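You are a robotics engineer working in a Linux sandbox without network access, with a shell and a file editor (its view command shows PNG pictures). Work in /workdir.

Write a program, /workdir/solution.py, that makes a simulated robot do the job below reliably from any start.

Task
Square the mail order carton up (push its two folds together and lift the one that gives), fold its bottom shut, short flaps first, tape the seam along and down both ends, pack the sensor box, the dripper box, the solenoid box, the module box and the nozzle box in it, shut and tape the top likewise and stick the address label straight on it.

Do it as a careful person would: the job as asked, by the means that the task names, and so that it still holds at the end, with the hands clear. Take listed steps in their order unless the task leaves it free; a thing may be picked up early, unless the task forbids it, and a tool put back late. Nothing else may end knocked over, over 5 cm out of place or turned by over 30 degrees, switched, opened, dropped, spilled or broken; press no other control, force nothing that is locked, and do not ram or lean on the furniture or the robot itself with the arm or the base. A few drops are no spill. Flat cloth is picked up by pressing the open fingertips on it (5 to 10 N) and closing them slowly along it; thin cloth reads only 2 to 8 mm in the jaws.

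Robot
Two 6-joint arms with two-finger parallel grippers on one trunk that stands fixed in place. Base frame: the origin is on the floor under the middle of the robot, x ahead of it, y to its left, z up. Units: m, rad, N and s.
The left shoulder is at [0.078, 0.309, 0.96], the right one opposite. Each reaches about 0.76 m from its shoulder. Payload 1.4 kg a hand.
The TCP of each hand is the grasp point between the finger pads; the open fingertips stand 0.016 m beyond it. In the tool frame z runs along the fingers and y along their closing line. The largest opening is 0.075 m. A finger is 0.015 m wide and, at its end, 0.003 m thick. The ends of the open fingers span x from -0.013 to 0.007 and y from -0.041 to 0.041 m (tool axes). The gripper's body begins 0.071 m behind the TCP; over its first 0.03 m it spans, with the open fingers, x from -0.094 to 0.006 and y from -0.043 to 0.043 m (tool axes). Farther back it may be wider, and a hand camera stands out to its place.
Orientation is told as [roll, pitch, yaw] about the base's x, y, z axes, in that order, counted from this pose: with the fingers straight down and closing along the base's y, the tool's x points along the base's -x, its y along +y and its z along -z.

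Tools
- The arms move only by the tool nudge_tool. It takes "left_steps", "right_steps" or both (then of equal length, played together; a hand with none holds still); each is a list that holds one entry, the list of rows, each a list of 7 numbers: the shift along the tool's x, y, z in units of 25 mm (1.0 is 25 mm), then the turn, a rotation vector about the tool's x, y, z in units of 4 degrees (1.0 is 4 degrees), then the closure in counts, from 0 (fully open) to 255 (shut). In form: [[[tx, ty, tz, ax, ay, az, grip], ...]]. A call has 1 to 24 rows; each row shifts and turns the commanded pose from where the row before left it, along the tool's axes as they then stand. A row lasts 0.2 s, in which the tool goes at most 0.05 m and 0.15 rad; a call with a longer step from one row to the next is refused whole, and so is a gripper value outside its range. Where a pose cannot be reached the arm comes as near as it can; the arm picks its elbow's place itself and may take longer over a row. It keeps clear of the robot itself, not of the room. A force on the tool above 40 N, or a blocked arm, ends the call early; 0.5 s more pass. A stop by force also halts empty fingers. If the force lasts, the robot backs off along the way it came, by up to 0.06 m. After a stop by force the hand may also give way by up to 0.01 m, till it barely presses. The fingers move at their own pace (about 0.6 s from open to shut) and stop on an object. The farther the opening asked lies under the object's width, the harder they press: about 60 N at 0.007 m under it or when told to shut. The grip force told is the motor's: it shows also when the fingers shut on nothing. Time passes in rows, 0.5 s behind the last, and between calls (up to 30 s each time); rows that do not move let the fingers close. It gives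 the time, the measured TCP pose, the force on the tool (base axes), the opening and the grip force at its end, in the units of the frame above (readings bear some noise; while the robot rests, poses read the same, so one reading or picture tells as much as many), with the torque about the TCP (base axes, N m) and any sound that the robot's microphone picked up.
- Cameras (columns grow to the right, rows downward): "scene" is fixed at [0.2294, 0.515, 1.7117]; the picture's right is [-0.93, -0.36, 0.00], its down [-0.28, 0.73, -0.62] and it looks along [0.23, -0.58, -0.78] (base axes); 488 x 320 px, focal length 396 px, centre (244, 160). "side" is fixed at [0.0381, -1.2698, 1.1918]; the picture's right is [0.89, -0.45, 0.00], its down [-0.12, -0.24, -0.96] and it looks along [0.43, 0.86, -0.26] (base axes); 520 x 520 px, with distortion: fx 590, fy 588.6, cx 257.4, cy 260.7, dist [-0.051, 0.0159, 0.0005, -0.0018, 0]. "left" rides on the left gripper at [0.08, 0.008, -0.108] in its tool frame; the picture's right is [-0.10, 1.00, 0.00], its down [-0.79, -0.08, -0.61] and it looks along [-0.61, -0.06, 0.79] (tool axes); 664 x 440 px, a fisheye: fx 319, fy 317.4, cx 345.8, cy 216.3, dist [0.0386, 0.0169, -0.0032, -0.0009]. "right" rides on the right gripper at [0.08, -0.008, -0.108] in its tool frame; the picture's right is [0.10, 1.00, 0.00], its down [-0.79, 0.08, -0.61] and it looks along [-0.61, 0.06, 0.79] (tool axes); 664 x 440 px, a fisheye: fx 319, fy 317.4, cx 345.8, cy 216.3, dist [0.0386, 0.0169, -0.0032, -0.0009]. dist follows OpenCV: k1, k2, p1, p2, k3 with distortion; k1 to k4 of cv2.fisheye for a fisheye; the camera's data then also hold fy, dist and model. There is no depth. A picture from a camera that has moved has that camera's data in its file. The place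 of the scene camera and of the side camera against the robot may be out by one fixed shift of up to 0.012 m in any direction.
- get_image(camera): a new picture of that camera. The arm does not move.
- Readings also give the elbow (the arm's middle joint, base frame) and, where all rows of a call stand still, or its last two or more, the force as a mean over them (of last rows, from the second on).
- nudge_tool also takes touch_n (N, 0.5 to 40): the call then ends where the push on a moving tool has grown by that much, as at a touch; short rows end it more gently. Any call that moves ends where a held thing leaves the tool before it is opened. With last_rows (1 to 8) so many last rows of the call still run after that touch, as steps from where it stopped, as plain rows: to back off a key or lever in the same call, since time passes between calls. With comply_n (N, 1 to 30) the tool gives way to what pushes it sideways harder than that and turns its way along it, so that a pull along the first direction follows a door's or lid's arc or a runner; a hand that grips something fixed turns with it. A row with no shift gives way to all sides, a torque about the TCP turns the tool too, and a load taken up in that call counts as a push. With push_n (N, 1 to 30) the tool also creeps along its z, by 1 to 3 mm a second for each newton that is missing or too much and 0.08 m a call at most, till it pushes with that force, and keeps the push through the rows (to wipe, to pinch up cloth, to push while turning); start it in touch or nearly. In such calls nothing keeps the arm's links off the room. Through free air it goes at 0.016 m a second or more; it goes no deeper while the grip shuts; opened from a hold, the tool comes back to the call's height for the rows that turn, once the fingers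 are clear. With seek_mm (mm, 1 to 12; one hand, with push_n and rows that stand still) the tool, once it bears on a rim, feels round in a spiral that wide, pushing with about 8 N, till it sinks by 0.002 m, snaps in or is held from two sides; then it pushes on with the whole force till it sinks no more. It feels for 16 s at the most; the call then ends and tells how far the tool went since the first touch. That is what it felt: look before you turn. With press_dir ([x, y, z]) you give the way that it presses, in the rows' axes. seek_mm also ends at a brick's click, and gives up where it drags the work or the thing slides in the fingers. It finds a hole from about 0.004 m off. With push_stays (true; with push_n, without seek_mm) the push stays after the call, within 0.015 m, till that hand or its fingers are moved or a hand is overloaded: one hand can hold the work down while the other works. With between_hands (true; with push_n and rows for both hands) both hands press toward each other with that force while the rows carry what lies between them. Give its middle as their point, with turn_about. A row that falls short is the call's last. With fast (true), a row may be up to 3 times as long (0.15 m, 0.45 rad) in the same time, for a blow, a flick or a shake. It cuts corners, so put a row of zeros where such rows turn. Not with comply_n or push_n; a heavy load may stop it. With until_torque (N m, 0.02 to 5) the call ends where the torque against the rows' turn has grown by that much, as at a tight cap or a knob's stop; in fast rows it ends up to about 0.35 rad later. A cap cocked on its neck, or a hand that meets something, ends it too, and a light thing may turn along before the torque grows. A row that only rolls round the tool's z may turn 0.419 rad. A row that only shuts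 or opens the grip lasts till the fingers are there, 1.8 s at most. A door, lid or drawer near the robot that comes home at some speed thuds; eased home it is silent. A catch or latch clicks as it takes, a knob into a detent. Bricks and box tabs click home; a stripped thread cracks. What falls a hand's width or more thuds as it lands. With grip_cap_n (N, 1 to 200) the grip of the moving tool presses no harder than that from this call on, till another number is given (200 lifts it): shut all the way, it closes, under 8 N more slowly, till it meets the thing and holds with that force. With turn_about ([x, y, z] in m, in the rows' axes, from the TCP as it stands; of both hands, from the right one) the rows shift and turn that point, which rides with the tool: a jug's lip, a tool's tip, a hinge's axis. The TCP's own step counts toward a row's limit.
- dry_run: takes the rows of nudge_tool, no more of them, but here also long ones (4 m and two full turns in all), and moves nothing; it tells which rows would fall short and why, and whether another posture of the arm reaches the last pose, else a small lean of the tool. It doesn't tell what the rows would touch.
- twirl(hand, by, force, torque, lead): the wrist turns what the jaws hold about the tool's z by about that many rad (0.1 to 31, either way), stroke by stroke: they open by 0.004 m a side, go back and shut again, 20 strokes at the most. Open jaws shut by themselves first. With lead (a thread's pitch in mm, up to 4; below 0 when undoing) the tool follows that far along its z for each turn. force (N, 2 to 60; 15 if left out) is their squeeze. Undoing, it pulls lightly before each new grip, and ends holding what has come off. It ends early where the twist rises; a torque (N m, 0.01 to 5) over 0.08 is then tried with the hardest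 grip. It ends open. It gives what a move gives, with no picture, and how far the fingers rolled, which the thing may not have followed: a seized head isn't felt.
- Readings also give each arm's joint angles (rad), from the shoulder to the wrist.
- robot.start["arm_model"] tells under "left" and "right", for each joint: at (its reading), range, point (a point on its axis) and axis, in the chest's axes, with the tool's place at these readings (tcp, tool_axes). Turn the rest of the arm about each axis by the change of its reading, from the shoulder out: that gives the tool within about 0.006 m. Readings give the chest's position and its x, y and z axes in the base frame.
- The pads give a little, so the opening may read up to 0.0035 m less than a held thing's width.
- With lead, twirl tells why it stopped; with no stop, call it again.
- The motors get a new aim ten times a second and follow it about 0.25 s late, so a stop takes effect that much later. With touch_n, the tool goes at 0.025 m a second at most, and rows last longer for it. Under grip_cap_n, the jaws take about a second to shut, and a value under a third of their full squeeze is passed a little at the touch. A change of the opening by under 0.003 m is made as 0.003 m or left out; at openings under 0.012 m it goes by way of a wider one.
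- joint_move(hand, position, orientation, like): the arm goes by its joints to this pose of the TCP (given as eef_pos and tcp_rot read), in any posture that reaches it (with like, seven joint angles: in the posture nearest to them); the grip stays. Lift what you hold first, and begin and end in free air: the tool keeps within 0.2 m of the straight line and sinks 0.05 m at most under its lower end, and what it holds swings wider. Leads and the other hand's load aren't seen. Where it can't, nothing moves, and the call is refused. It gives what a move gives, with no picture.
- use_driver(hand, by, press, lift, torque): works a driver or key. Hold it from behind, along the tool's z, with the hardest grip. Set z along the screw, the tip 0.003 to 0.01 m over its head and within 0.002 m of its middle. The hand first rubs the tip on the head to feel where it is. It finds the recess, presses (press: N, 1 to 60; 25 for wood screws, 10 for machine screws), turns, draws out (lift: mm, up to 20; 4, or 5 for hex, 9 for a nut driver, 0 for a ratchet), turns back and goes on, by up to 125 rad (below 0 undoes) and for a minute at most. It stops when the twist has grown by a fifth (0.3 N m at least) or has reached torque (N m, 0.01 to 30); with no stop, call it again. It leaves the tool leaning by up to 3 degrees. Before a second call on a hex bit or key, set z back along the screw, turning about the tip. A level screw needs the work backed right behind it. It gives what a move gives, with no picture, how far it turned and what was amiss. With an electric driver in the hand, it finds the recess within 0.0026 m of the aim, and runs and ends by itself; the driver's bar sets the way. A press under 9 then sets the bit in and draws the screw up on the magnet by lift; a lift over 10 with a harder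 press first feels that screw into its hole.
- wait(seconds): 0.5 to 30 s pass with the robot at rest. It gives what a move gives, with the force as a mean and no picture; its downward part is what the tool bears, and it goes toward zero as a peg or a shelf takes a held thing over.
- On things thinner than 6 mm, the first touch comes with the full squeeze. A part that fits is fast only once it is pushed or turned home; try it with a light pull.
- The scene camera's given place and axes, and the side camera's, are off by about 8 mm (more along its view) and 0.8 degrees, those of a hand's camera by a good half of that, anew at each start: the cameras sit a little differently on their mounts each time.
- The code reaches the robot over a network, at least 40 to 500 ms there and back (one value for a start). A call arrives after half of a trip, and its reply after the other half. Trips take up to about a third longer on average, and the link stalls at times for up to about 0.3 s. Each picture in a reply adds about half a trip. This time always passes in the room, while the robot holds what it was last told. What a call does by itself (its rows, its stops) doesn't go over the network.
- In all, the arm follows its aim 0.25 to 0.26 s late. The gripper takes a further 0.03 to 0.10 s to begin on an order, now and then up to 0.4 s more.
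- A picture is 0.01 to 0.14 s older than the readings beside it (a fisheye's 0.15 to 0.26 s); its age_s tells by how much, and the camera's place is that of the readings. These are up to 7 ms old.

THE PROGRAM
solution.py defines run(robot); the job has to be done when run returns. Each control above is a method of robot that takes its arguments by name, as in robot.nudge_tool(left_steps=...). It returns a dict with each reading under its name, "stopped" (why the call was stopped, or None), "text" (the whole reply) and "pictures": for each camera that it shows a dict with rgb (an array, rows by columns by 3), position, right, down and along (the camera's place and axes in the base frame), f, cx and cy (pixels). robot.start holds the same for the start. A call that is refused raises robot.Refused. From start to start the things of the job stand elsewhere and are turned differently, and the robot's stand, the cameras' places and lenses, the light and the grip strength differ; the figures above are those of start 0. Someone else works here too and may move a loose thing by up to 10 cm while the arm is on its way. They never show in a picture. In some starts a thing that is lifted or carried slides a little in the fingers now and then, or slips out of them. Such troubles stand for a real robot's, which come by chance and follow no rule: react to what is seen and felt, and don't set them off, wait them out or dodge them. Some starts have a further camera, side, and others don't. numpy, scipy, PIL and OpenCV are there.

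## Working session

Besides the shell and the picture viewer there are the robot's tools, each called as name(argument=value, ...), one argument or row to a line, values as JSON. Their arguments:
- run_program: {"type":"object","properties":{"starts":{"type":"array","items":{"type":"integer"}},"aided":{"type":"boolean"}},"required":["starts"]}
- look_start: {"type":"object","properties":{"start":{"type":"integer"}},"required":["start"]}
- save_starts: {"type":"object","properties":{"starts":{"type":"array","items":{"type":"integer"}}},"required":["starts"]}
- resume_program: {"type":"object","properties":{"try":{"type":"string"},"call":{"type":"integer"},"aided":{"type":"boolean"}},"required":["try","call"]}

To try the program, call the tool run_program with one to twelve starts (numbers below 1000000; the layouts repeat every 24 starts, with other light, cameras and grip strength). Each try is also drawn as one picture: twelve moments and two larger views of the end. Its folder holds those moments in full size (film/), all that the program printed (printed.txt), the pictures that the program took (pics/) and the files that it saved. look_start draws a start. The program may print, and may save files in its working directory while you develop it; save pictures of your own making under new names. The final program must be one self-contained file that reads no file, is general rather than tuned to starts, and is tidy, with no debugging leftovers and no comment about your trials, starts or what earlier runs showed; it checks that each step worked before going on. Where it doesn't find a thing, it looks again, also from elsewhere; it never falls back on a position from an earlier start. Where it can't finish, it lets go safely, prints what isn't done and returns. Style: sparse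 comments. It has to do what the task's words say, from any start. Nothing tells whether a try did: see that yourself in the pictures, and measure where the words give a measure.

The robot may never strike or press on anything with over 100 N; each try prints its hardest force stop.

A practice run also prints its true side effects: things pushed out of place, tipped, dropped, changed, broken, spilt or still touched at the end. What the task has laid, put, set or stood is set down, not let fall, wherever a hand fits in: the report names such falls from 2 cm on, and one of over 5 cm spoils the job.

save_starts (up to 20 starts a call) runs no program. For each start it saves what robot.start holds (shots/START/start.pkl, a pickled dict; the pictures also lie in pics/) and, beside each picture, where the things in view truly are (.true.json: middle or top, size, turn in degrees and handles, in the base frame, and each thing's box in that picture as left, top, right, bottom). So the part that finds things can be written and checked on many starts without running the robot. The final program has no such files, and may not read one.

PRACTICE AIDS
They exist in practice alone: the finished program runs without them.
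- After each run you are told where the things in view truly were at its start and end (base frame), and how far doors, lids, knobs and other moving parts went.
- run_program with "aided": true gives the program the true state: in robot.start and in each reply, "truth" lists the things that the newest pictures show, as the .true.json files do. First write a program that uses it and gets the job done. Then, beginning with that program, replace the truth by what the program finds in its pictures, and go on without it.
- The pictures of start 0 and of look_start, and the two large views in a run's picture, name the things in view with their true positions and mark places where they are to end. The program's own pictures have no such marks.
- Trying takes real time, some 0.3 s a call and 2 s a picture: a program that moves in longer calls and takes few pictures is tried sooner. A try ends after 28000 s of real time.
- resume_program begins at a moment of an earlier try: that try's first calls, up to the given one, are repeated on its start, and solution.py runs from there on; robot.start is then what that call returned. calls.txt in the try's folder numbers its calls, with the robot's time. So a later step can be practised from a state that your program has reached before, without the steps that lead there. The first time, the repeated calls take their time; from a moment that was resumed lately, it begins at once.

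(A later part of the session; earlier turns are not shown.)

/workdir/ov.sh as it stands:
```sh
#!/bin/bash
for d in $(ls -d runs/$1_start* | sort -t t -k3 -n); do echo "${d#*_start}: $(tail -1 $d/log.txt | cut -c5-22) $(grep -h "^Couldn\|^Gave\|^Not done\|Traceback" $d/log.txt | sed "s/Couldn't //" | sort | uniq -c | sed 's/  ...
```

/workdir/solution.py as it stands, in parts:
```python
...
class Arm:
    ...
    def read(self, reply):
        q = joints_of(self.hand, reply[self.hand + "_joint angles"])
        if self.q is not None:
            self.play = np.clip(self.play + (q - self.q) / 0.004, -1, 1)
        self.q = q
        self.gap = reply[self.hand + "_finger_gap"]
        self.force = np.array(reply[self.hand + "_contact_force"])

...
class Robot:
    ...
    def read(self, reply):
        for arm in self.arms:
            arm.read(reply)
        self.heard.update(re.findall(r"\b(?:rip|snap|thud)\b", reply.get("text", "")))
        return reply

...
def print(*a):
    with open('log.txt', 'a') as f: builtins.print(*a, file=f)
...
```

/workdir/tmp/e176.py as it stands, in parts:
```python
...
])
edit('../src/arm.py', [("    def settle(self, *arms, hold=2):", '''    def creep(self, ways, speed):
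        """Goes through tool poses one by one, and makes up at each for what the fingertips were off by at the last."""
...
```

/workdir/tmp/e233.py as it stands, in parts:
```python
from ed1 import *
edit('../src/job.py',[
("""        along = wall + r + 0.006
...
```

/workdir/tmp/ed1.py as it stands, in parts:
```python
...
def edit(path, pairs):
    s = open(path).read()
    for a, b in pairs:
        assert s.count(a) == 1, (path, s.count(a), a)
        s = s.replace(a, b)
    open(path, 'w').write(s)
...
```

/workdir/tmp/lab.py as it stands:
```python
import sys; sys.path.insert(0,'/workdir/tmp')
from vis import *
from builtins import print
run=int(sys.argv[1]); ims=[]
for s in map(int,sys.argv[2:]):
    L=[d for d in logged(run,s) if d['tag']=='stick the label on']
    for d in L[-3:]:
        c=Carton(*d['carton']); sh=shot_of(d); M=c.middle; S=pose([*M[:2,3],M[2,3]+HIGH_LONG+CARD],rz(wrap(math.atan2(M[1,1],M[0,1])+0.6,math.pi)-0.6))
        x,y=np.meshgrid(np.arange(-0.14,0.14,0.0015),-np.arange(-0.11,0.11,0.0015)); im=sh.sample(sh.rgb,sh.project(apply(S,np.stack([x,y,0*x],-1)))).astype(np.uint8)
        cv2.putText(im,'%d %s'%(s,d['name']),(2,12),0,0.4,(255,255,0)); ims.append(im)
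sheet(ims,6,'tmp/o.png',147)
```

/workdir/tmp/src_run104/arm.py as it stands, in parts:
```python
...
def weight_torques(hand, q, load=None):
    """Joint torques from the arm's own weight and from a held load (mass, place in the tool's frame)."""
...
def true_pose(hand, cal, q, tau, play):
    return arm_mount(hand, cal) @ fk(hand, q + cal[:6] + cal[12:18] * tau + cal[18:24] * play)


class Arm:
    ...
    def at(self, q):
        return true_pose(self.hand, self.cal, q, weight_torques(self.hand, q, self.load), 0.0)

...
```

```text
truly, at the end (base frame, m): mail order carton middle [0.518, -0.057, 0.792], turned -28.0 degrees; sensor box middle [0.522, -0.198, 0.767], turned 151.0 degrees; mail order carton inside top [0.477, -0.134, 0.748], turned -28.0 degrees; dripper box middle [0.526, -0.195, 0.805], turned -28.0 degrees; solenoid box middle [0.563, -0.139, 0.799], turned -28.0 degrees; module box middle [0.572, -0.146, 0.763], turned -28.0 degrees; nozzle box middle [0.497, -0.109, 0.758], turned -28.0 degrees; address label middle [0.47, -0.171, 0.845], turned -118.0 degrees; mail order carton back wall middle [0.435, -0.21, 0.792], turned to 90.0 degrees (shut 90.0, open 0.0); red tape gun middle [0.477, -0.646, 0.769], turned 24.0 degrees; mail order carton back top flap middle [0.456, -0.172, 0.843], turned to 90.2 degrees (shut 90.0, open 0.0); mail order carton left top flap middle [0.407, -0.097, 0.836], turned to 94.8 degrees (shut 90.0, open 0.0); mail order carton back bottom flap middle [0.456, -0.172, 0.742], turned to 90.0 degrees (shut 90.0, open 0.0); mail order carton right top flap middle [0.546, -0.171, 0.839], turned to 89.9 degrees (shut 90.0, open 0.0); mail order carton left wall middle [0.369, -0.076, 0.792], turned to 90.0 degrees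 (shut 90.0, open 0.0); mail order carton front top flap middle [0.497, -0.096, 0.843], turned to 90.2 degrees (shut 90.0, open 0.0)
truly, parts that move: mail order carton left bottom flap turns from 90 (shut) to 0 (open) degrees: 0 at the start, -1 to 150.8 on the way, 89.7 at the end; mail order carton front bottom flap turns from 90 (shut) to 0 (open) degrees: 0 at the start, -0.2 to 90.3 on the way, 90 at the end; mail order carton left wall turns from 90 (shut) to 0 (open) degrees: 2 at the start, 2 to 135 on the way, 90 at the end; mail order carton back bottom flap turns from 90 (shut) to 0 (open) degrees: 0 at the start, -3.1 to 90.3 on the way, 90 at the end; mail order carton left top flap turns from 90 (shut) to 0 (open) degrees: 0 at the start, 0 to 157.9 on the way, 94.8 at the end; mail order carton front top flap turns from 90 (shut) to 0 (open) degrees: 0 at the start, -0.8 to 90.3 on the way, 90.2 at the end; mail order carton back wall turns from 90 (shut) to 0 (open) degrees: 178 at the start, 45 to 178 on the way, 90 at the end; mail order carton right bottom flap turns from 90 (shut) to 0 (open) degrees: -0 at the start, -0 to 134.4 on the way, 89.7 at the end

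start 179: the program ran to its end; ended at 1779 s after 939 calls; force stops 0; side effects: none; picture: runs/112_start179/film.png
truly, at the start (base frame, m): mail order carton middle [0.459, -0.104, 0.742], turned -93.0 degrees; sensor box middle [0.457, 0.218, 0.76], turned 141.0 degrees; mail order carton inside top [0.415, -0.102, 0.828], turned -93.0 degrees; dripper box middle [0.479, 0.103, 0.757], turned -106.0 degrees; solenoid box middle [0.421, 0.32, 0.76], turned -122.0 degrees; module box middle [0.375, 0.075, 0.756], turned 104.0 degrees; nozzle box middle [0.56, 0.21, 0.755], turned -112.0 degrees; address label middle [0.671, 0.084, 0.815], turned -81.0 degrees; mail order carton left bottom flap middle [0.371, -0.065, 0.749], turned to 0.0 degrees (shut 90.0, open 0.0); mail order carton front bottom flap middle [0.366, -0.1, 0.742], turned to 0.0 degrees (shut 90.0, open 0.0); mail order carton left wall middle [0.461, -0.069, 0.749], turned to 2.0 degrees (shut 90.0, open 0.0); mail order carton back bottom flap middle [0.358, -0.27, 0.752], turned to 0.0 degrees (shut 90.0, open 0.0); mail order carton right bottom flap middle [0.36, -0.305, 0.745], turned to -0.0 degrees (shut 90.0, open 0.0); mail order carton back wall middle [0.452, -0.274, 0.752], turned to 178.0 degrees (shut 90.0, open 0.0); mail order carton left top flap middle [0.551, -0.073, 0.749], turned to 0.0 degrees (shut 90.0, open 0.0); mail order carton front top flap middle [0.553, -0.108, 0.742], turned to 0.0 degrees (shut 90.0, open 0.0)
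truly, at the end (base frame, m): mail order carton middle [0.528, -0.083, 0.792], turned -28.0 degrees; sensor box middle [0.542, -0.223, 0.767], turned 151.0 degrees; mail order carton inside top [0.488, -0.16, 0.748], turned -28.0 degrees; dripper box middle [0.537, -0.222, 0.805], turned -28.0 degrees; solenoid box middle [0.576, -0.165, 0.799], turned 152.0 degrees; module box middle [0.583, -0.172, 0.763], turned 152.0 degrees; nozzle box middle [0.507, -0.13, 0.758], turned 148.0 degrees; address label middle [0.483, -0.199, 0.845], turned -118.0 degrees; mail order carton back wall middle [0.451, -0.238, 0.792], turned to 91.2 degrees (shut 90.0, open 0.0); mail order carton back top flap middle [0.471, -0.2, 0.843], turned to 90.2 degrees (shut 90.0, open 0.0); red tape gun middle [0.57, -0.501, 0.769], turned -11.0 degrees; mail order carton left top flap middle [0.42, -0.124, 0.836], turned to 94.2 degrees (shut 90.0, open 0.0); mail order carton back bottom flap middle [0.471, -0.2, 0.742], turned to 90.0 degrees (shut 90.0, open 0.0); mail order carton right top flap middle [0.559, -0.198, 0.839], turned to 90.0 degrees (shut 90.0, open 0.0); mail order carton left wall middle [0.382, -0.104, 0.792], turned to 88.8 degrees (shut 90.0, open 0.0)
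truly, parts that move: mail order carton left bottom flap turns from 90 (shut) to 0 (open) degrees: 0 at the start, 0 to 152.8 on the way, 89.7 at the end; mail order carton front bottom flap turns from 90 (shut) to 0 (open) degrees: 0 at the start, -2.1 to 90.3 on the way, 90 at the end; mail order carton left wall turns from 90 (shut) to 0 (open) degrees: 2 at the start, 2 to 95.5 on the way, 88.8 at the end; mail order carton back bottom flap turns from 90 (shut) to 0 (open) degrees: 0 at the start, -2.6 to 90.3 on the way, 90 at the end; mail order carton right bottom flap turns from 90 (shut) to 0 (open) degrees: -0 at the start, -0 to 147.2 on the way, 89.7 at the end; mail order carton back wall turns from 90 (shut) to 0 (open) degrees: 178 at the start, 45 to 178 on the way, 91.2 at the end; mail order carton left top flap turns from 90 (shut) to 0 (open) degrees: 0 at the start, 0 to 157.9 on the way, 94.2 at the end; mail order carton front top flap turns from 90 (shut) to 0 (open) degrees: 0 at the start, -0.4 to 90.3 on the way, 90.3 at the end

start 180: the program ran to its end; ended at 1732 s after 937 calls; force stops 0; side effects: none; picture: runs/112_start180/film.png
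truly, at the start (base frame, m): mail order carton middle [0.473, -0.06, 0.742], turned -77.0 degrees; sensor box middle [0.603, 0.275, 0.76], turned 82.0 degrees; mail order carton inside top [0.43, -0.071, 0.828], turned -77.0 degrees; dripper box middle [0.364, 0.375, 0.757], turned -4.0 degrees; solenoid box middle [0.399, 0.25, 0.76], turned 49.0 degrees; module box middle [0.4, 0.146, 0.756], turned -112.0 degrees; nozzle box middle [0.315, 0.138, 0.755], turned -149.0 degrees; address label middle [0.643, 0.14, 0.815], turned -84.0 degrees; mail order carton left bottom flap middle [0.378, -0.047, 0.749], turned to 0.0 degrees (shut 90.0, open 0.0); mail order carton front bottom flap middle [0.382, -0.082, 0.742], turned to 0.0 degrees (shut 90.0, open 0.0); mail order carton left wall middle [0.465, -0.026, 0.749], turned to 2.0 degrees (shut 90.0, open 0.0); mail order carton back bottom flap middle [0.421, -0.247, 0.752], turned to 0.0 degrees (shut 90.0, open 0.0); mail order carton right bottom flap middle [0.433, -0.28, 0.745], turned to -0.0 degrees (shut 90.0, open 0.0); mail order carton back wall middle [0.512, -0.226, 0.752], turned to 178.0 degrees (shut 90.0, open 0.0); mail order carton left top flap middle [0.553, -0.005, 0.749], turned to 0.0 degrees (shut 90.0, open 0.0); mail order carton front top flap middle [0.565, -0.039, 0.742], turned to 0.0 degrees (shut 90.0, open 0.0)
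truly, at the end (base frame, m): mail order carton middle [0.49, -0.064, 0.792], turned -28.0 degrees; sensor box middle [0.498, -0.205, 0.767], turned -27.0 degrees; mail order carton inside top [0.449, -0.14, 0.748], turned -28.0 degrees; dripper box middle [0.499, -0.201, 0.805], turned -27.0 degrees; solenoid box middle [0.536, -0.146, 0.799], turned -28.0 degrees; module box middle [0.542, -0.154, 0.763], turned 151.0 degrees; nozzle box middle [0.468, -0.114, 0.758], turned 149.0 degrees; address label middle [0.441, -0.175, 0.845], turned -118.0 degrees
truly, parts that move: mail order carton left bottom flap turns from 90 (shut) to 0 (open) degrees: 0 at the start, -1.3 to 148.5 on the way, 89.7 at the end; mail order carton front bottom flap turns from 90 (shut) to 0 (open) degrees: 0 at the start, -2.9 to 90.3 on the way, 90 at the end; mail order carton left wall turns from 90 (shut) to 0 (open) degrees: 2 at the start, 2 to 135 on the way, 89.9 at the end; mail order carton back bottom flap turns from 90 (shut) to 0 (open) degrees: 0 at the start, -2.4 to 90.3 on the way, 90 at the end; mail order carton right bottom flap turns from 90 (shut) to 0 (open) degrees: -0 at the start, -0 to 139.6 on the way, 89.7 at the end; mail order carton back wall turns from 90 (shut) to 0 (open) degrees: 178 at the start, 45 to 178 on the way, 90.1 at the end; mail order carton left top flap turns from 90 (shut) to 0 (open) degrees: 0 at the start, 0 to 157.4 on the way, 94.4 at the end; mail order carton front top flap turns from 90 (shut) to 0 (open) degrees: 0 at the start, -0.8 to 90.3 on the way, 90.2 at the end

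start 181: the program ran to its end; ended at 2017 s after 899 calls; force stops 0; side effects: none; picture: runs/112_start181/film.png
truly, at the start (base frame, m): mail order carton middle [0.48, -0.095, 0.742], turned -90.0 degrees; sensor box middle [0.545, 0.253, 0.76], turned 107.0 degrees; mail order carton inside top [0.435, -0.095, 0.828], turned -90.0 degrees; dripper box middle [0.439, 0.09, 0.757], turned -76.0 degrees; solenoid box middle [0.46, 0.197, 0.76], turned 72.0 degrees; module box middle [0.549, 0.071, 0.756], turned -20.0 degrees; nozzle box middle [0.397, 0.309, 0.755], turned -73.0 degrees; address label middle [0.655, 0.145, 0.815], turned -90.0 degrees; mail order carton left bottom flap middle [0.39, -0.06, 0.749], turned to 0.0 degrees (shut 90.0, open 0.0); mail order carton front bottom flap middle [0.386, -0.095, 0.742], turned to 0.0 degrees (shut 90.0, open 0.0); mail order carton left wall middle [0.48, -0.06, 0.749], turned to 2.0 degrees (shut 90.0, open 0.0); mail order carton back bottom flap middle [0.386, -0.265, 0.752], turned to 0.0 degrees (shut 90.0, open 0.0); mail order carton right bottom flap middle [0.39, -0.3, 0.745], turned to -0.0 degrees (shut 90.0, open 0.0); mail order carton back wall middle [0.48, -0.265, 0.752], turned to 178.0 degrees (shut 90.0, open 0.0); mail order carton left top flap middle [0.57, -0.06, 0.749], turned to 0.0 degrees (shut 90.0, open 0.0); mail order carton front top flap middle [0.574, -0.095, 0.742], turned to 0.0 degrees (shut 90.0, open 0.0)
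truly, at the end (base frame, m): mail order carton middle [0.518, -0.074, 0.792], turned -33.0 degrees; sensor box middle [0.511, -0.211, 0.767], turned 147.0 degrees; mail order carton inside top [0.471, -0.147, 0.748], turned -33.0 degrees; dripper box middle [0.515, -0.212, 0.805], turned -33.0 degrees; solenoid box middle [0.557, -0.164, 0.799], turned 146.0 degrees; module box middle [0.566, -0.165, 0.763], turned -33.0 degrees; nozzle box middle [0.488, -0.12, 0.759], turned 146.0 degrees; address label middle [0.461, -0.178, 0.845], turned -122.0 degrees; red tape gun middle [0.519, -0.511, 0.769], turned 10.0 degrees; mail order carton back wall middle [0.424, -0.22, 0.792], turned to 90.1 degrees (shut 90.0, open 0.0); mail order carton back top flap middle [0.447, -0.183, 0.843], turned to 90.1 degrees (shut 90.0, open 0.0)
truly, parts that move: mail order carton left bottom flap turns from 90 (shut) to 0 (open) degrees: 0 at the start, 0 to 147.6 on the way, 89.7 at the end; mail order carton front bottom flap turns from 90 (shut) to 0 (open) degrees: 0 at the start, -1.9 to 90.3 on the way, 90 at the end; mail order carton left wall turns from 90 (shut) to 0 (open) degrees: 2 at the start, 2 to 92.8 on the way, 89.9 at the end; mail order carton back bottom flap turns from 90 (shut) to 0 (open) degrees: 0 at the start, -2.9 to 90.3 on the way, 90 at the end; mail order carton right bottom flap turns from 90 (shut) to 0 (open) degrees: -0 at the start, -0 to 141.3 on the way, 89.7 at the end; mail order carton back wall turns from 90 (shut) to 0 (open) degrees: 178 at the start, 45 to 178 on the way, 90.1 at the end; mail order carton left top flap turns from 90 (shut) to 0 (open) degrees: 0 at the start, -0.2 to 159.6 on the way, 96.2 at the end; mail order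 carton front top flap turns from 90 (shut) to 0 (open) degrees: 0 at the start, -0.4 to 90.3 on the way, 90.2 at the end

start 182: the program ran to its end; ended at 2055 s after 1026 calls; force stops 0; side effects: none; picture: runs/112_start182/film.png
truly, at the start (base frame, m): mail order carton middle [0.53, -0.195, 0.742], turned -90.0 degrees; sensor box middle [0.597, -0.019, 0.76], turned 143.0 degrees; mail order carton inside top [0.485, -0.195, 0.828], turned -90.0 degrees; dripper box middle [0.555, 0.136, 0.757], turned 66.0 degrees; solenoid box middle [0.408, 0.181, 0.76], turned 1.0 degrees; module box middle [0.447, 0.038, 0.756], turned 82.0 degrees; nozzle box middle [0.713, 0.147, 0.755], turned 14.0 degrees; address label middle [0.705, 0.045, 0.815], turned -90.0 degrees; mail order carton front bottom flap middle [0.436, -0.195, 0.742], turned to 0.0 degrees (shut 90.0, open 0.0); mail order carton left bottom flap middle [0.44, -0.16, 0.749], turned to 0.0 degrees (shut 90.0, open 0.0); mail order carton back bottom flap middle [0.436, -0.365, 0.752], turned to 0.0 degrees (shut 90.0, open 0.0); mail order carton left wall middle [0.53, -0.16, 0.749], turned to 2.0 degrees (shut 90.0, open 0.0); mail order carton right bottom flap middle [0.44, -0.4, 0.745], turned to -0.0 degrees (shut 90.0, open 0.0); mail order carton back wall middle [0.53, -0.365, 0.752], turned to 178.0 degrees (shut 90.0, open 0.0); mail order carton right wall middle [0.53, -0.4, 0.745], turned to 2.0 degrees (shut 90.0, open 0.0); mail order carton left top flap middle [0.62, -0.16, 0.749], turned to 0.0 degrees (shut 90.0, open 0.0)
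truly, at the end (base frame, m): mail order carton middle [0.512, -0.068, 0.792], turned -30.0 degrees; sensor box middle [0.509, -0.205, 0.767], turned 150.0 degrees; mail order carton inside top [0.468, -0.143, 0.748], turned -30.0 degrees; dripper box middle [0.517, -0.206, 0.805], turned -30.0 degrees; solenoid box middle [0.555, -0.154, 0.799], turned -30.0 degrees; module box middle [0.561, -0.16, 0.763], turned 150.0 degrees; nozzle box middle [0.49, -0.117, 0.758], turned -31.0 degrees; address label middle [0.457, -0.175, 0.845], turned -120.0 degrees; mail order carton back wall middle [0.424, -0.218, 0.792], turned to 90.1 degrees (shut 90.0, open 0.0); mail order carton back top flap middle [0.446, -0.18, 0.843], turned to 90.2 degrees (shut 90.0, open 0.0); mail order carton right top flap middle [0.536, -0.183, 0.839], turned to 89.9 degrees (shut 90.0, open 0.0); mail order carton back bottom flap middle [0.446, -0.18, 0.742], turned to 90.0 degrees (shut 90.0, open 0.0); mail order carton left top flap middle [0.4, -0.103, 0.833], turned to 97.8 degrees (shut 90.0, open 0.0); red tape gun middle [0.563, -0.612, 0.769], turned 11.0 degrees; mail order carton left wall middle [0.363, -0.081, 0.792], turned to 89.9 degrees (shut 90.0, open 0.0); mail order carton right wall middle [0.573, -0.205, 0.792], turned to 89.9 degrees (shut 90.0, open 0.0)
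truly, parts that move: mail order carton front bottom flap turns from 90 (shut) to 0 (open) degrees: 0 at the start, -2.7 to 90.4 on the way, 90 at the end; mail order carton left bottom flap turns from 90 (shut) to 0 (open) degrees: 0 at the start, 0 to 155.2 on the way, 89.7 at the end; mail order carton back bottom flap turns from 90 (shut) to 0 (open) degrees: 0 at the start, -2.5 to 90.4 on the way, 90 at the end; mail order carton left wall turns from 90 (shut) to 0 (open) degrees: 2 at the start, 2 to 92.7 on the way, 89.9 at the end; mail order carton right bottom flap turns from 90 (shut) to 0 (open) degrees: -0 at the start, -0 to 141.7 on the way, 89.7 at the end; mail order carton back wall turns from 90 (shut) to 0 (open) degrees: 178 at the start, 45 to 178 on the way, 90.1 at the end; mail order carton right wall turns from 90 (shut) to 0 (open) degrees: 2 at the start, 2 to 135 on the way, 89.9 at the end; mail order carton left top flap turns from 90 (shut) to 0 (open) degrees: 0 at the start, -0.1 to 162.6 on the way, 97.8 at the end

start 183: the program ran to its end; ended at 1790 s after 944 calls; force stops 0; side effects: none; picture: runs/112_start183/film.png
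truly, at the start (base frame, m): mail order carton middle [0.48, -0.145, 0.742], turned -90.0 degrees; sensor box middle [0.541, 0.159, 0.76], turned -52.0 degrees; mail order carton inside top [0.435, -0.145, 0.828], turned -90.0 degrees; dripper box middle [0.384, 0.024, 0.757], turned -41.0 degrees; solenoid box middle [0.39, 0.245, 0.76], turned -91.0 degrees; module box middle [0.361, 0.159, 0.756], turned 75.0 degrees; nozzle box middle [0.455, 0.16, 0.755], turned -85.0 degrees; address label middle [0.655, 0.095, 0.815], turned -90.0 degrees; mail order carton left bottom flap middle [0.39, -0.11, 0.749], turned to 0.0 degrees (shut 90.0, open 0.0); mail order carton front bottom flap middle [0.386, -0.145, 0.742], turned to 0.0 degrees (shut 90.0, open 0.0); mail order carton left wall middle [0.48, -0.11, 0.749], turned to 2.0 degrees (shut 90.0, open 0.0); mail order carton back bottom flap middle [0.386, -0.315, 0.752], turned to 0.0 degrees (shut 90.0, open 0.0); mail order carton right bottom flap middle [0.39, -0.35, 0.745], turned to -0.0 degrees (shut 90.0, open 0.0); mail order carton left top flap middle [0.57, -0.11, 0.749], turned to 0.0 degrees (shut 90.0, open 0.0); mail order carton back wall middle [0.48, -0.315, 0.752], turned to 178.0 degrees (shut 90.0, open 0.0); mail order carton front top flap middle [0.574, -0.145, 0.742], turned to 0.0 degrees (shut 90.0, open 0.0)
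truly, at the end (base frame, m): mail order carton middle [0.515, -0.078, 0.792], turned -22.0 degrees; sensor box middle [0.534, -0.214, 0.767], turned -24.0 degrees; mail order carton inside top [0.482, -0.159, 0.748], turned -22.0 degrees; dripper box middle [0.539, -0.213, 0.805], turned -23.0 degrees; solenoid box middle [0.569, -0.157, 0.799], turned -23.0 degrees; module box middle [0.577, -0.159, 0.763], turned -23.0 degrees; nozzle box middle [0.503, -0.126, 0.76], turned 159.0 degrees; address label middle [0.474, -0.194, 0.846], turned -111.0 degrees; mail order carton back wall middle [0.449, -0.239, 0.792], turned to 89.8 degrees (shut 90.0, open 0.0); mail order carton back top flap middle [0.465, -0.199, 0.843], turned to 90.2 degrees (shut 90.0, open 0.0); red tape gun middle [0.516, -0.567, 0.769], turned 10.0 degrees; mail order carton left top flap middle [0.409, -0.129, 0.836], turned to 93.8 degrees (shut 90.0, open 0.0); mail order carton back bottom flap middle [0.465, -0.199, 0.742], turned to 90.0 degrees (shut 90.0, open 0.0); mail order carton left wall middle [0.369, -0.113, 0.792], turned to 90.2 degrees (shut 90.0, open 0.0); mail order carton right top flap middle [0.555, -0.188, 0.839], turned to 89.9 degrees (shut 90.0, open 0.0); mail order carton left bottom flap middle [0.409, -0.129, 0.745], turned to 89.7 degrees (shut 90.0, open 0.0)
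truly, parts that move: mail order carton left bottom flap turns from 90 (shut) to 0 (open) degrees: 0 at the start, 0 to 150.6 on the way, 89.7 at the end; mail order carton front bottom flap turns from 90 (shut) to 0 (open) degrees: 0 at the start, -2.8 to 90.3 on the way, 90 at the end; mail order carton left wall turns from 90 (shut) to 0 (open) degrees: 2 at the start, 2 to 95.4 on the way, 90.2 at the end; mail order carton back bottom flap turns from 90 (shut) to 0 (open) degrees: 0 at the start, -2.6 to 90.3 on the way, 90 at the end; mail order carton right bottom flap turns from 90 (shut) to 0 (open) degrees: -0 at the start, -0.1 to 144 on the way, 89.7 at the end; mail order carton left top flap turns from 90 (shut) to 0 (open) degrees: 0 at the start, 0 to 156.8 on the way, 93.8 at the end; mail order carton back wall turns from 90 (shut) to 0 (open) degrees: 178 at the start, 45 to 178 on the way, 89.8 at the end; mail order carton front top flap turns from 90 (shut) to 0 (open) degrees: 0 at the start, -0.1 to 90.3 on the way, 90.2 at the end
```

```bash
cd /workdir; cp solution.py tmp/sol_112.py; ./ov.sh 112 | cut -c1-230; grep -h "tape contrasts" runs/112_*/log.txt | tr -d '[]' | awk '{a=9;b=9;for(i=3;i<9;i++)if($i<a)a=$i;for(i=9;i<=NF;i++)if($i<b)b=$i;printf "%s/%s ",a,b}'; echo; grep -h "^stopped" runs/112_*/log.txt | cut -c1-120; grep -h -A1 "(0, -4.5)" runs/112_*/log.txt | grep "4.5)" | sed 's/.*-> \[//; s/\].*//' | awk '{printf "%d,%d ",$1,$3}'; grep -c snap runs/112_*/log.txt | cut -d: -f2 | tr '\n' ' '
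```

```text
172: t 1886 cpu 63 tape  1 make room: a move was stopped; 1 pack the module box: the module isn't where it was;
173: t 1807 cpu 64 tape  1 square the carton up: the carton isn't where it was;
174: t 1649 cpu 54 tape  1 turn the tape gun round: a move was stopped;
175: t 1643 cpu 55 tape  1 slide the flat carton into reach: a move was stopped;
176: t 1786 cpu 64 tape  1 pack the dripper box: the dripper isn't where it was;
177: t 2019 cpu 61 tape 
178: t 1795 cpu 59 tape 
179: t 1779 cpu 58 tape 
180: t 1732 cpu 61 tape  1 find the things on the table: the solenoid isn't found;
181: t 2017 cpu 56 tape  1 make room: the dripper isn't where it was;
182: t 2055 cpu 61 tape  1 find the flat carton: a move was stopped; 2 pack the sensor box: a move was stopped;
183: t 1790 cpu 59 tape  1 pack the solenoid box: the solenoid isn't where it was;
0.24/0.46 0.15/0.44 0.17/0.5 0.13/0.49 0.16/0.46 0.1/0.46 0.18/0.47 0.1/0.51 0.17/0.55 0.16/0.57 0.19/0.54 0.13/0.47 0.17/0.51 0.15/0.53 0.15/0.5 0.09/0.54 0.13/0.54 0.1/0.57 0.15/0.52 0.13/0.51 0.2/0.46 0.1/0.52 0.14/0.45 0.11/0.48 
stopped: stopped in row 5 (right hand): the held thing left the tool; the commanded pose is now the measured one [] [('r
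stopped: stopped in row 6 (right hand): the held thing left the tool; the commanded pose is now the measured one [] [('r
stopped: stopped in row 7 (left hand): the force on the tool passed its limit at 40 N (the readings are from after the s
stopped: None ["right hand out of reach, approached as far as the arm can: row 6 (row 6: the arm can't take that pose fr
stopped: stopped in row 7 (left hand): the held thing left the tool; the commanded pose is now the measured one [] [('le
stopped: stopped in row 1 (left hand): the held thing left the tool; the commanded pose is now the measured one [] [('le
-107,7 -109,9 -103,9 -108,10 -108,10 -108,11 -110,12 -107,11 -112,6 -110,9 -114,12 -116,10 -100,7 -108,11 -100,7 -111,10 -111,8 -114,9 -110,10 -113,9 -110,9 -107,6 -106,6 -109,9 2 2 2 2 2 2 2 2 4 2 2 3 
```

```bash
cd /workdir && grep -h -B2 -A1 snap runs/112_start180/log.txt runs/112_start183/log.txt | cut -c7-90 | head -36; for f in runs/112_start175 runs/104_start136 runs/101_start89; do grep -B7 "^stopped.*40 N" $f/log.txt | grep -v TEXT | sed 's/stopped in row \(.\).*measured one/row \1/' | cut -c1-160; done; sed -n '/    def creep/,/    def refine/p' src/arm.py
```

```text
roll [134. -43. -48.] (-7, -1) -> [134.   3. -40.] [-7.5 -0.5 -1.5]
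roll [134. -51. -48.] (-7, -1) -> [134.   4. -56.] [-7.   0.  -0.5]
[477] heard: snap
roll [134. -46. -40.] (-5, 0) -> [135.  -2. -40.] [-6.5 -1.5 -2. ]

] confirm 0.95 up1 0.458 -0.136 yaw -31 sh 90 fl [90 90 90 90] [ 53  87  52 111]
roll [-134.  -50.  -10.] (0, 0) -> [-133.    1.  -49.] [0.  0.  0.5]
[802] heard: rip, snap, rip
roll [-134.  -50.  -10.] (7, 0) -> [-133.   -0.  -55.] [6.5 0.5 0.5]
[803] heard: snap, rip
roll [-134.  -26.  -10.] (7, 0) -> [-132.    0.  -28.] [ 6.5 -0.5 -0.5]

[829] heard: rip
roll [134. -38. -48.] (-7, -1) -> [134.   4. -50.] [-7.   0.  -0.5]
[830] heard: rip, snap
roll [134. -46. -40.] (-5, 0) -> [135. -14. -32.] [-8.5 -4.5 -5. ]

[430] heard: rip
roll [134. -42. -48.] (-7, -1) -> [128.   5. -48.] [-6.5 -0.5 -0.5]
[431] heard: rip, snap, rip
roll [134. -46. -40.] (-5, 0) -> [126.  -7. -33.] [-4.5  0.  -1. ]
[432] heard: snap
roll [164. -45. -40.] (0, 0) -> [160.  -2. -47.] [2.5 3.5 3.5]

roll [134. -39. -48.] (-7, -1) -> [130.   6. -42.] [-6.   0.5  0. ]
roll [134. -47. -48.] (-7, -1) -> [130.   5. -50.] [-7.5 -1.5 -1.5]
[835] heard: rip, snap
roll [134. -46. -40.] (-5, 0) -> [131.  -4. -39.] [-6.  -1.5 -2. ]
      creep [1 4 1] [2 0 0]
      creep [4 3 0] [3 0 1]
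      creep [-5  5  1] [0 3 0]
      creep [-5  5  1] [1 1 0]
      creep [-1 -4  1] [ 0 -4  0]
stopped: row 7 [] [('left', array([-0.69,  1.26, -0.72, -1.27, -0.17, -0.39]), array([ 1.3, -0.5,  0.6])), ('right', array([-0.37,  0.98, -0.3 , -0.8 ,  0.22, -
      creep [-1  3  2] [-4  1  0]
      creep [4 1 2] [ 1 -2  0]
      creep [-2 -1  1] [ 2 -2  1]
      creep [6 2 7] [2 0 0]
      creep [-1  0  1] [-1  0  0]
stopped: row 5 [] [('left', array([-0.67,  1.24, -0.65, -1.34, -0.21, -0.44]), array([-3. ,  1.7,  0.7])), ('right', array([-0.36,  0.97, -0.29, -0.84,  0.15, -
      creep [1 2 1] [ 0 -1 -1]
      creep [4 5 2] [-3 -1 -1]
      creep [-5 15  0] [ 4  9 -2]
      creep [6 3 0] [-3  0 -1]
      creep [-6  2  0] [ 2 -3 -2]
stopped: row 6 [] [('left', array([-0.76,  1.18, -0.56, -1.42, -0.27, -0.53]), array([-2.7,  0.6,  1. ])), ('right', array([-0.44,  1.01, -0.35, -0.76,  0.18, -
    def creep(self, ways, speed, pushes=None):
        """Goes through tool poses one by one, and makes up at each for what the fingertips were off by at the last."""
        offs = {arm: np.zeros(3) for arm in ways}
        for k, poses in enumerate(zip(*ways.values())):
            for arm in pushes or ():
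                arm.push = pushes[arm][k]
            self.follow({arm: pose(offs[arm]) @ T for arm, T in zip(ways, poses)}, speed, hold=2)
            print('      creep', *[((arm.tip - apply(T, arm.point)) * 1e3).round().astype(int) for arm, T in zip(ways, poses)])  #dev
            for arm, T in zip(ways, poses):
                offs[arm] = np.clip(offs[arm] + 0.6 * (apply(T, arm.point) - arm.tip), -0.015, 0.015)

    def settle(self, *arms, hold=2):
        """Takes up what is left between the tools and their goals."""
        return self.play({arm: [arm.solve(arm.goal)[0]] for arm in arms}, hold)

    def realign(self, arm):
        """Clears what the motors' aim has strayed by."""
        print('   astray', self.link.n, arm.hand, np.round(apart(fk(arm.hand, arm.wanted), fk(arm.hand, arm.q)), 3), arm.wanted - arm.q, arm.force)  #dev
        goal = arm.goal
        self.sync(arm)
        arm.goal = goal

    def refine(self, *arms, within=0.0015):
```

```bash
cd /workdir && cat fin.py && python3 fin.py && cat > tmp/lint.py <<'EOF'
import ast,collections,re,builtins
src=open('/workdir/solution.py').read(); t=ast.parse(src)
loads=collections.Counter(n.id for n in ast.walk(t) if isinstance(n,ast.Name) and isinstance(n.ctx,ast.Load))
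attrs=collections.Counter(n.attr for n in ast.walk(t) if isinstance(n,ast.Attribute) and isinstance(n.ctx,ast.Load))
top=set()
for n in t.body:
    if isinstance(n,(ast.FunctionDef,ast.ClassDef)): top.add(n.name)
    elif isinstance(n,(ast.Import,ast.ImportFrom)): top|={(a.asname or a.name) for a in n.names}
    else: top|={m.id for m in ast.walk(n) if isinstance(m,ast.Name) and isinstance(m.ctx,ast.Store)}
print('unused top',[n for n in top if not loads[n]])
print('unused methods',[f.name for c in t.body if isinstance(c,ast.ClassDef) for f in c.body if isinstance(f,ast.FunctionDef) and not attrs[f.name] and not f.name.startswith('__')])
print('unread attrs',{n.attr for n in ast.walk(t) if isinstance(n,ast.Attribute) and isinstance(n.ctx,ast.Store) and not attrs[n.attr]})
for f in [f for c in t.body for f in (c.body if isinstance(c,ast.ClassDef) else [c]) if isinstance(f,ast.FunctionDef)]:
    st={n.id for n in ast.walk(f) if isinstance(n,ast.Name) and isinstance(n.ctx,ast.Store)}|{a.arg for n in ast.walk(f) if isinstance(n,ast.arguments) for a in n.args+n.kwonlyargs+[x for x in (n.vararg,n.kwarg) if x]}|{n.name for n in ast.walk(f) if isinstance(n,(ast.FunctionDef,ast.ExceptHandler)) and n is not f and n.name}
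    ld={n.id for n in ast.walk(f) if isinstance(n,ast.Name) and isinstance(n.ctx,ast.Load)}
    if st-ld-{'_','self'}: print('unused in',f.name,st-ld-{'_','self'})
    if ld-st-top-set(dir(builtins)): print('UNDEFINED in',f.name,ld-st-top-set(dir(builtins)))
L=src.split('\n'); print(len(L),'lines; longest',max(map(len,L)),'over 150:',sum(len(l)>150 for l in L),'over 130:',sum(len(l)>130 for l in L))
for l in L:
    if '#' in l or 'print' in l: print('  ',l.strip()[:150])
EOF
python3 tmp/lint.py; sed -n 1,22p solution.py; tail -5 solution.py
```

```text
import re
text = ''.join(open('/workdir/src/%s.py' % n).read() for n in 'base kin cam carton see arm eyes job'.split())
text = ''.join(l for l in text.splitlines(True) if not l.rstrip().endswith('#dev'))
text = text.replace('class Job(Eyes, Aided)', 'class Job(Eyes)')
head = '"""Squares up a mail order carton, tapes its bottom, packs five boxes, tapes its top and labels it."""\n'
open('/workdir/solution.py', 'w').write(head + text + '\n\ndef run(robot):\n    Job(robot).work()\n')
unused top ['run']
unused methods ['at']
unread attrs {'force'}
2598 lines; longest 171 over 150: 10 over 130: 76
   # ---------------------------------------------------------------- kinematics
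   # ---------------------------------------------------------------- cameras
   # ---------------------------------------------------------------- the carton's shape
   # ---------------------------------------------------------------- finding things in pictures
   # colours as log(R/G) and log(B/G), counted from the table's
   # ---------------------------------------------------------------- the things on the table
   # ---------------------------------------------------------------- arms
   # calibration: joint zeros, camera mount, sag per N m, gear play, arm mount
   # spheres (x, y, z, radius) that fill a finger, counted from its pad, and the rest of the hand
   # ---------------------------------------------------------------- looking
   # the parts of the table that are searched first, as middle and reach
   # the room that things take up which aren't plain boxes
   # ---------------------------------------------------------------- the job
   # where the boxes go: from the carton's middle away from the left arm and to the left, and on which other box
   # the room round the fingertips that a box may take up which has slid in them
   # where the carton stands for each part of the job: x, y and the heading of its seam
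   print("Couldn't %s: %s" % (words, error))
   print("Gave up trying to", step[0])
   print("Not done: " + ", ".join(left) if left else "The carton is packed, taped and labelled.")
"""Squares up a mail order carton, tapes its bottom, packs five boxes, tapes its top and labels it."""
import collections
import itertools
import math
import re

import cv2
import numpy as np
from scipy.optimize import least_squares
from scipy.spatial.transform import Rotation as Rot

D2R = math.pi / 180
EX, EY, EZ = np.eye(3)
DOWN = np.diag([-1.0, 1.0, -1.0])


class Failed(Exception):
    pass


def norm(v):
    return np.linalg.norm(v, axis=-1)
        print("Not done: " + ", ".join(left) if left else "The carton is packed, taped and labelled.")


def run(robot):
    Job(robot).work()
```

```bash
cd /workdir && grep -n "def at" -B1 -A5 src/*.py; grep -n "\.at(" src/*.py tmp/fake.py tmp/vis.py tmp/lab.py | cut -c1-120; grep -n "force" solution.py | grep "self.force\|\.force" ; awk 'length>150{print FILENAME":"FNR": "$0}' src/{base,kin,cam,carton,see,arm,eyes,job}.py | grep -v '#dev'; grep -n "itertools\|\bre\." solution.py
```

```text
src/arm.py-83-
src/arm.py:84:    def at(self, q):
src/arm.py-85-        return true_pose(self.hand, self.cal, q, weight_torques(self.hand, q, self.load), 0.0)
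src/arm.py-86-
src/arm.py-87-    @property
src/arm.py-88-    def T(self):
src/arm.py-89-        return true_pose(self.hand, self.cal, *self.state())
--
src/carton.py-77-
src/carton.py:78:    def at_rest(self):
src/carton.py-79-        """The carton as it comes down on its lowest face."""
src/carton.py-80-        M, axis = pose(self.middle[:3, 3]), self.T[:3, np.abs(self.T[2, :3]).argmax()]
src/carton.py-81-        level = self.but(T=M @ pose(np.zeros(3), Rot.align_vectors([np.sign(axis[2]) * EZ], [axis])[0].as_matrix()) @ inv(M) @ self.T)
src/carton.py-82-        return level.but(T=pose((TABLE - level.corners[:, 2].min()) * EZ) @ level.T)
src/carton.py-83-
--
src/job.py-1205-
src/job.py:1206:    def attempt(self, words, method, *arguments):
src/job.py-1207-        self.aid_step(words)  #dev
src/job.py-1208-        try:
src/job.py-1209-            method(*arguments)
src/job.py-1210-        except (Failed, ValueError, IndexError, self.link.Refused) as error:
src/job.py-1211-            print("Couldn't %s: %s" % (words, error))
756:        self.force = np.zeros(3)
764:        self.force = np.array(reply[self.hand + "_contact_force"])
src/see.py:259:     for order, axes, doubt in (((0, 1, 2), level, 0), ((0, 2, 1), level, 0.1), ((2, 1, 0), level, 0.1), ((0, 1, 2), leaning, 0.15), ((0, 2, 1), leaning, 0.2)):
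src/eyes.py:125:         cost = (0.25 * np.abs(q - arm.q).max(-1) + 0.4 * rolled + 2 * np.abs(np.log(norm(eye) / distance)) + (2 + 18 * steep) * np.abs(unit(eye)[:, 2] - 0.8 - 0.2 * steep)
src/eyes.py:299:                 doubts = [0, *(0.05 * (state is not guess) + np.dot(apart(found.middle, state.middle), [0.3, 0.05]) for state, (found, _) in zip(states, finds[1:]))]
src/job.py:115:         """Poses of the shut left fingertips on their way onto the lower layer: between the layers if there is room, else flat side first onto its ledge."""
src/job.py:127:         k = self.choose(self.left, options, self.fixed(("table",)), self.fixed()[:1] + opened, 0, False, 0.3 * np.abs(lean - 0.6) + 6 * swing, "holding the lower layer")
src/job.py:207:         costs = {arm: 8 * np.abs(along) + 0.1 * np.abs(lean) + 20.0 * (self.rate(arm, grasps, c.boxes(), gap=0.04, partner=False) < 0.3) for arm in self.arms}
src/job.py:258:         for t, angle, lift in zip((0.1, 0.4, 0.7, 0.9, 1, 1, 1, 1), (3, 15, 30, 45, 62, 78, 90, 90), (0.025, 0.028, 0.03, 0.03, 0.03, 0.028, 0.022, 0)):
src/job.py:268:         score, arm, way = self.carry_way([4 + 4 * end + wall], [self.tumble(start, turn + more * D2R, place[:2]) for more in (0, -25, 25, -50, 50, -90, 90)])
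src/job.py:818:         x, y, twist, tip = grid(np.arange(self.edge + 0.045 + more, 0.68, 0.025), np.arange(-0.1, self.rims[1] - 0.04 - more, 0.025), (-0.5, 0, 0.5), tips)
src/job.py:862:         room = np.minimum(box_distance(foot, self.everything((name, "table"))), np.minimum(foot[..., 0] - self.edge, self.rims[1] - foot[..., 1])).min(-1)
3:import itertools
94:    return np.array(list(itertools.product(*axes)), float).T
405:    for (box, half), a in itertools.product(enumerate(halves), range(3)):
880:        self.heard.update(re.findall(r"\b(?:rip|snap|thud)\b", reply.get("text", "")))
```

```bash
cd /workdir/tmp && cp -r ../src src_112 && cat > e234.py <<'EOF'
from ed1 import *
edit('../src/arm.py',[
("""    def at(self, q):
        return true_pose(self.hand, self.cal, q, weight_torques(self.hand, q, self.load), 0.0)

""",""),
("self.force = np.zeros(3)\n","self.force = np.zeros(3)  #dev\n"),
("""_contact_force"])\n""","""_contact_force"])  #dev\n"""),
])
edit('../src/job.py',[
("Poses of the shut left fingertips on their way onto the lower layer: between the layers if there is room, else flat side first onto its ledge.",
 "The shut left fingertips' way onto the lower layer: between the layers if there is room, else onto its ledge."),
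])
EOF
python3 e234.py; grep -n "\.at(" ../src/*.py; cat > wrap.py <<'EOF'
import ast,io,tokenize
LIM=130
def wrap(line):
    indent=len(line)-len(line.lstrip()); stack=[]; cands=[]; toks=[]
    try:
        for t in tokenize.generate_tokens(io.StringIO(line+'\n').readline): toks.append(t)
    except (tokenize.TokenError,IndentationError): pass
    rhs=None
    for t,nx in zip(toks,toks[1:]):
        s=t.string
        if t.type==tokenize.OP and s in '([{': stack.append(t.end[1])
        elif t.type==tokenize.OP and s in ')]}':
            if not stack: return None
            stack.pop()
        elif not stack and rhs is None and s in ('=','+=','-=','return'): rhs=nx.start[1]
        elif s==',' and stack: cands.append((len(stack),t.end[1],nx.start[1],stack[-1]))
        elif s in ('for','if','else','and','or','+','-','&','@',',') and line[t.end[1]:t.end[1]+1]==' ' and (stack or rhs):
            cut=(t.end[1],nx.start[1]) if s==',' else (t.start[1]-1,t.start[1])
            cands.append((len(stack)+{'for':-0.6,'if':-0.3,'else':-0.3,',':0,'@':1.3}.get(s,0.4),*cut,stack[-1] if stack else None))
    best=None
    for depth,a,b,col in cands:
        if col is None: two=[line[:rhs]+'('+line[rhs:a],' '*(rhs+1)+line[b:]+')']
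        else: two=[line[:a],' '*col+line[b:]]
        if max(map(len,two))<=LIM and not (col is None and stack):
            cost=depth+0.004*max(map(len,two))+1.5*(len(two[1].strip())<16)
            if best is None or cost<best[0]: best=cost,two
    return best and best[1]
for n in 'base kin cam carton see arm eyes job'.split():
    p='/workdir/src/%s.py'%n; old=open(p).read(); out=[]
    for l in old.split('\n'):
        if len(l)>LIM+5 and not l.endswith('#dev'):
            two=wrap(l); print(*(two or ['LEFT '+l]),sep='\n'); out+=two or [l]
        else: out.append(l)
    new='\n'.join(out); assert ast.dump(ast.parse(new))==ast.dump(ast.parse(old)),n
    open(p,'w').write(new)
EOF
python3 wrap.py > wrap.txt; wc -l wrap.txt; sed 's/^ \{8\}//' wrap.txt | sed 's/^ \{12,\}/      ~ /'
```

```text
88 wrap.txt
COLOURS = [("table", 0, 0), ("grey", 0.13, -0.12), ("card", 0.33, -0.41),
   ("tape", 0.52, -0.7), ("red", 0.9, -0.13), ("red", 0.55, -0.13),
      ~ cv2.circle(near, centre.astype(int).tolist(),
      ~ int(self.f[0] * (swell * radius / norm(p) + 0.012 * (3 - level))), level, -1)
    weight = strength * np.where(rim, 1,
      ~ 0.4) / (scale ** 2 + (offset - J @ dx) ** 2) / (1 + ((offset - J @ dx) / scale) ** 2 / 4)
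BOXES = {"sensor": ("blue", (0.085, 0.05, 0.04)), "dripper": ("green", (0.075, 0.048, 0.035)),
 "solenoid": ("red", (0.065, 0.045, 0.04)),
GUN_HIGH, HUB, HANDLE = (TABLE + 0.029, (np.array([0.036, 0.008, 0.026]), 0.036),
      ~ (pose([-0.089, -0.0175, 0]), np.array([0.063, 0.009, 0.015])))
    for order, axes, doubt in (((0, 1, 2), level, 0), ((0, 2, 1), level, 0.1), ((2, 1, 0), level, 0.1),
      ~ ((0, 1, 2), leaning, 0.15), ((0, 2, 1), leaning, 0.2)):
T, _, share = find(shots, [(np.eye(4), half)], (colour, "white"), points, gains,
      ~ TABLE + half[2], axes, guess, (0.012, 0.007, 0.004, 0.003))
    x, _, share = fit([shot], lambda x: moved(x)[None], LABEL[None], (0.01, 0.01, 0.1, 0.001),
      ~ among("white"), (0.012, 0.006, 0.003), step=0.004)
    own = np.minimum(norm(hand - arm.base + 0.01 * EZ) - 0.078,
      ~ norm(hand[..., None, :] - centres[..., None, -3:, :]).min(-1) - 0.04)
path = np.vstack([*(np.linspace(a, b, 1 + int(norm(b - a) / 0.04), endpoint=False)
      ~ for a, b in zip(corners, corners[1:])), end])
LEFT         "board": [(BOARD[0] @ pose([0, 0, -0.025]), BOARD[1] + [0.005, 0.005, 0.028]), (pose([0.17, -0.5, 0]), np.array([0.15, 0.3, 0.11]))]}
    x, _, share = fit(shots, lambda x: T @ planar(x) @ pose(x[3] * EZ) @ poses, halves,
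      ~ (0.03, 0.03, 0.1, 0.02), CARD_COLOURS, (0.03, 0.015, 0.008))
self.unknown = [(pose([0.7, -0.1, TABLE]), np.array([0.45, 0.9, 0.11])),
      ~ (pose([0.9, -0.1, TABLE]), np.array([0.21, 0.9, 0.36]))]
options, rolled = self.viewpoints(arm, target, distance * np.array([0.85, 1, 1.2, 1.45]),
      ~ (35, 45, 55, 65, 75), (-40, -20, 0, 20, 40))
cost = (0.25 * np.abs(q - arm.q).max(-1) + 0.4 * rolled + 2 * np.abs(np.log(norm(eye) / distance))
        + (2 + 18 * steep) * np.abs(unit(eye)[:, 2] - 0.8 - 0.2 * steep)
options = self.viewpoints(arm, self.carton.middle[:3, 3], (0.3, 0.36, 0.43, 0.52),
      ~ (40, 50, 60, 70, 82), range(-120, 121, 30))[0]
        parts += [z, (off / (1 + (off ** 2).mean(1, keepdims=True) / 4) ** 0.25).ravel(),
      ~ (shot.project(FINGERTIPS, mount) - tips).ravel()]
T, half, share = find_thing([shot.hide(self.carton) if self.carton.shear > 0.5 else shot for shot in shots],
      ~ name, centre, reach, guess)
points = np.vstack([apply(T @ P, 0.55 * size * grid(*[(-1, 0, 1)] * 3).T)
      ~ for P, size in BULK.get(name, [(np.eye(4), half)])[:2]])
        states = ([guess, self.last_seen or guess, *guess.toppled()]
      ~ if (attempt or share < 0.4) and guess.shear > FLAT else [guess])
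        doubts = [0, *(0.05 * (state is not guess) + np.dot(apart(found.middle, state.middle), [0.3, 0.05])
      ~ for state, (found, _) in zip(states, finds[1:]))]
    return pose(np.multiply.outer(0.25 * np.minimum(0.055 - along, 0), F[:3, 0])
        + np.multiply.outer(np.maximum(0.025, 0.063 - high), EZ)) @ T
    ways[arm] = self.tip_way(arm, tips, unit(-0.2 * inward - EZ), states, range(12),
      ~ partner, "sliding the flat carton", 0.5 * inward)
k = self.choose(self.left, options, self.fixed(("table",)), self.fixed()[:1] + opened, 0,
      ~ False, 0.3 * np.abs(lean - 0.6) + 6 * swing, "holding the lower layer")
LEFT         """Pushes the right fold toward the left one, whose layer the left hand holds, and lifts it: a flat carton a little, else up and over."""
LEFT         """Goes through lists of moves of the carton till a hand can do one by pinching one of these flaps: a score, the hand and its poses."""
costs = {arm: 8 * np.abs(along) + 0.1 * np.abs(lean)
         + 20.0 * (self.rate(arm, grasps, c.boxes(), gap=0.04, partner=False) < 0.3) for arm in self.arms}
choices = [np.array([between(start, on_table(target), t) for t in np.linspace(0, part, 5)[1:]]) @ inv(start)
           for part in (1, 0.6, 0.35, 0.2)]
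for t, angle, lift in zip((0.1, 0.4, 0.7, 0.9, 1, 1, 1, 1), (3, 15, 30, 45, 62, 78, 90, 90),
      ~ (0.025, 0.028, 0.03, 0.03, 0.03, 0.028, 0.022, 0)):
score, arm, way = self.carry_way([4 + 4 * end + wall], [self.tumble(start, turn + more * D2R, place[:2])
      ~ for more in (0, -25, 25, -50, 50, -90, 90)])
    worth = (2 * score - 2 * (score < 0.3) + angles / ((25 if wall % 2 else 12) * D2R)
      ~ - (3 * np.abs(along) + 0.2 * np.abs(lean))[:, None])
LEFT         """Bends the top's near short flap in till it stays level, and holds the one over the boxes down till a long flap catches it."""
room = (box_distance(hull[:, :3] @ np.swapaxes(A, 1, 2) + local[:, np.argmin(offs), None, :3, 3], shape.boxes())
        - hull[:, 3]).min(-1)
tips = apply(foot, [[0, -y, z]
      ~ for y, z in ((0.04, 0.04), (0.005, 0.016), (0.05, 0.016), (0.12, 0.014), (0.2, 0.01), (0.23, 0.02))])
stop = self.thread(R, tip_pose(tips[:, None], F[:3, :3] @ A), [rest] * 6,
      ~ [[table]] * 6, 0, None, 3 * ramp, "letting the carton down")
self.view_along(L, apply(gun, HANDLE[0][:3, 3]), gun[:3, :3] @ [0, 0.92, 0.4],
      ~ (0.2, 0.25, 0.3), (0, 15, 30), "looking at the tape gun")
heading, lean, spin, along, side = grid(np.arange(-75, 31, 15) * D2R,
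      ~ np.arange(25, 71, 15) * D2R, np.arange(-90, 91, 45) * D2R,
self.press_top(S @ tip_pose(np.outer(along, EX), A), 0.075, partner,
      ~ np.abs(twist) + 0.5 * np.abs(lean - 0.3) + 5 * along, check=True)
return (self.stands_at(TAPING, 3)
        and self.right.solve(np.array([self.rolling(self.seam_frame(), *step) for step in steps]))[1].min() > 0.05)
x, y, twist, tip = grid(np.arange(self.edge + 0.045 + more, 0.68, 0.025),
      ~ np.arange(-0.1, self.rims[1] - 0.04 - more, 0.025), (-0.5, 0, 0.5), tips)
room = np.minimum(box_distance(foot, self.everything((name, "table"))),
      ~ np.minimum(foot[..., 0] - self.edge, self.rims[1] - foot[..., 1])).min(-1)
poses = self.tip_way(R, tips, np.tile(-EZ, (len(tips), 1)), [self.carton] * len(tips),
      ~ range(12), apart_from, "pressing the label")
        if name in (*self.packed, self.left.holds,
      ~ self.right.holds) or not (name in self.doubtful or self.is_gone(shots, name)):
    return (("tape the " + name, self.tape) if self.can_tape()
      ~ else ("slide the carton round", self.herd, self.foot_frame(), TAPING))
    return (("stick the label on", self.stick_label) if self.left.holds or self.label_laid
      ~ else ("take the label", self.take_label))
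left = [*["shutting and taping the bottom"] * (self.taped < 1),
        *("packing the %s box" % name for name in SLOTS if name not in self.packed),
```

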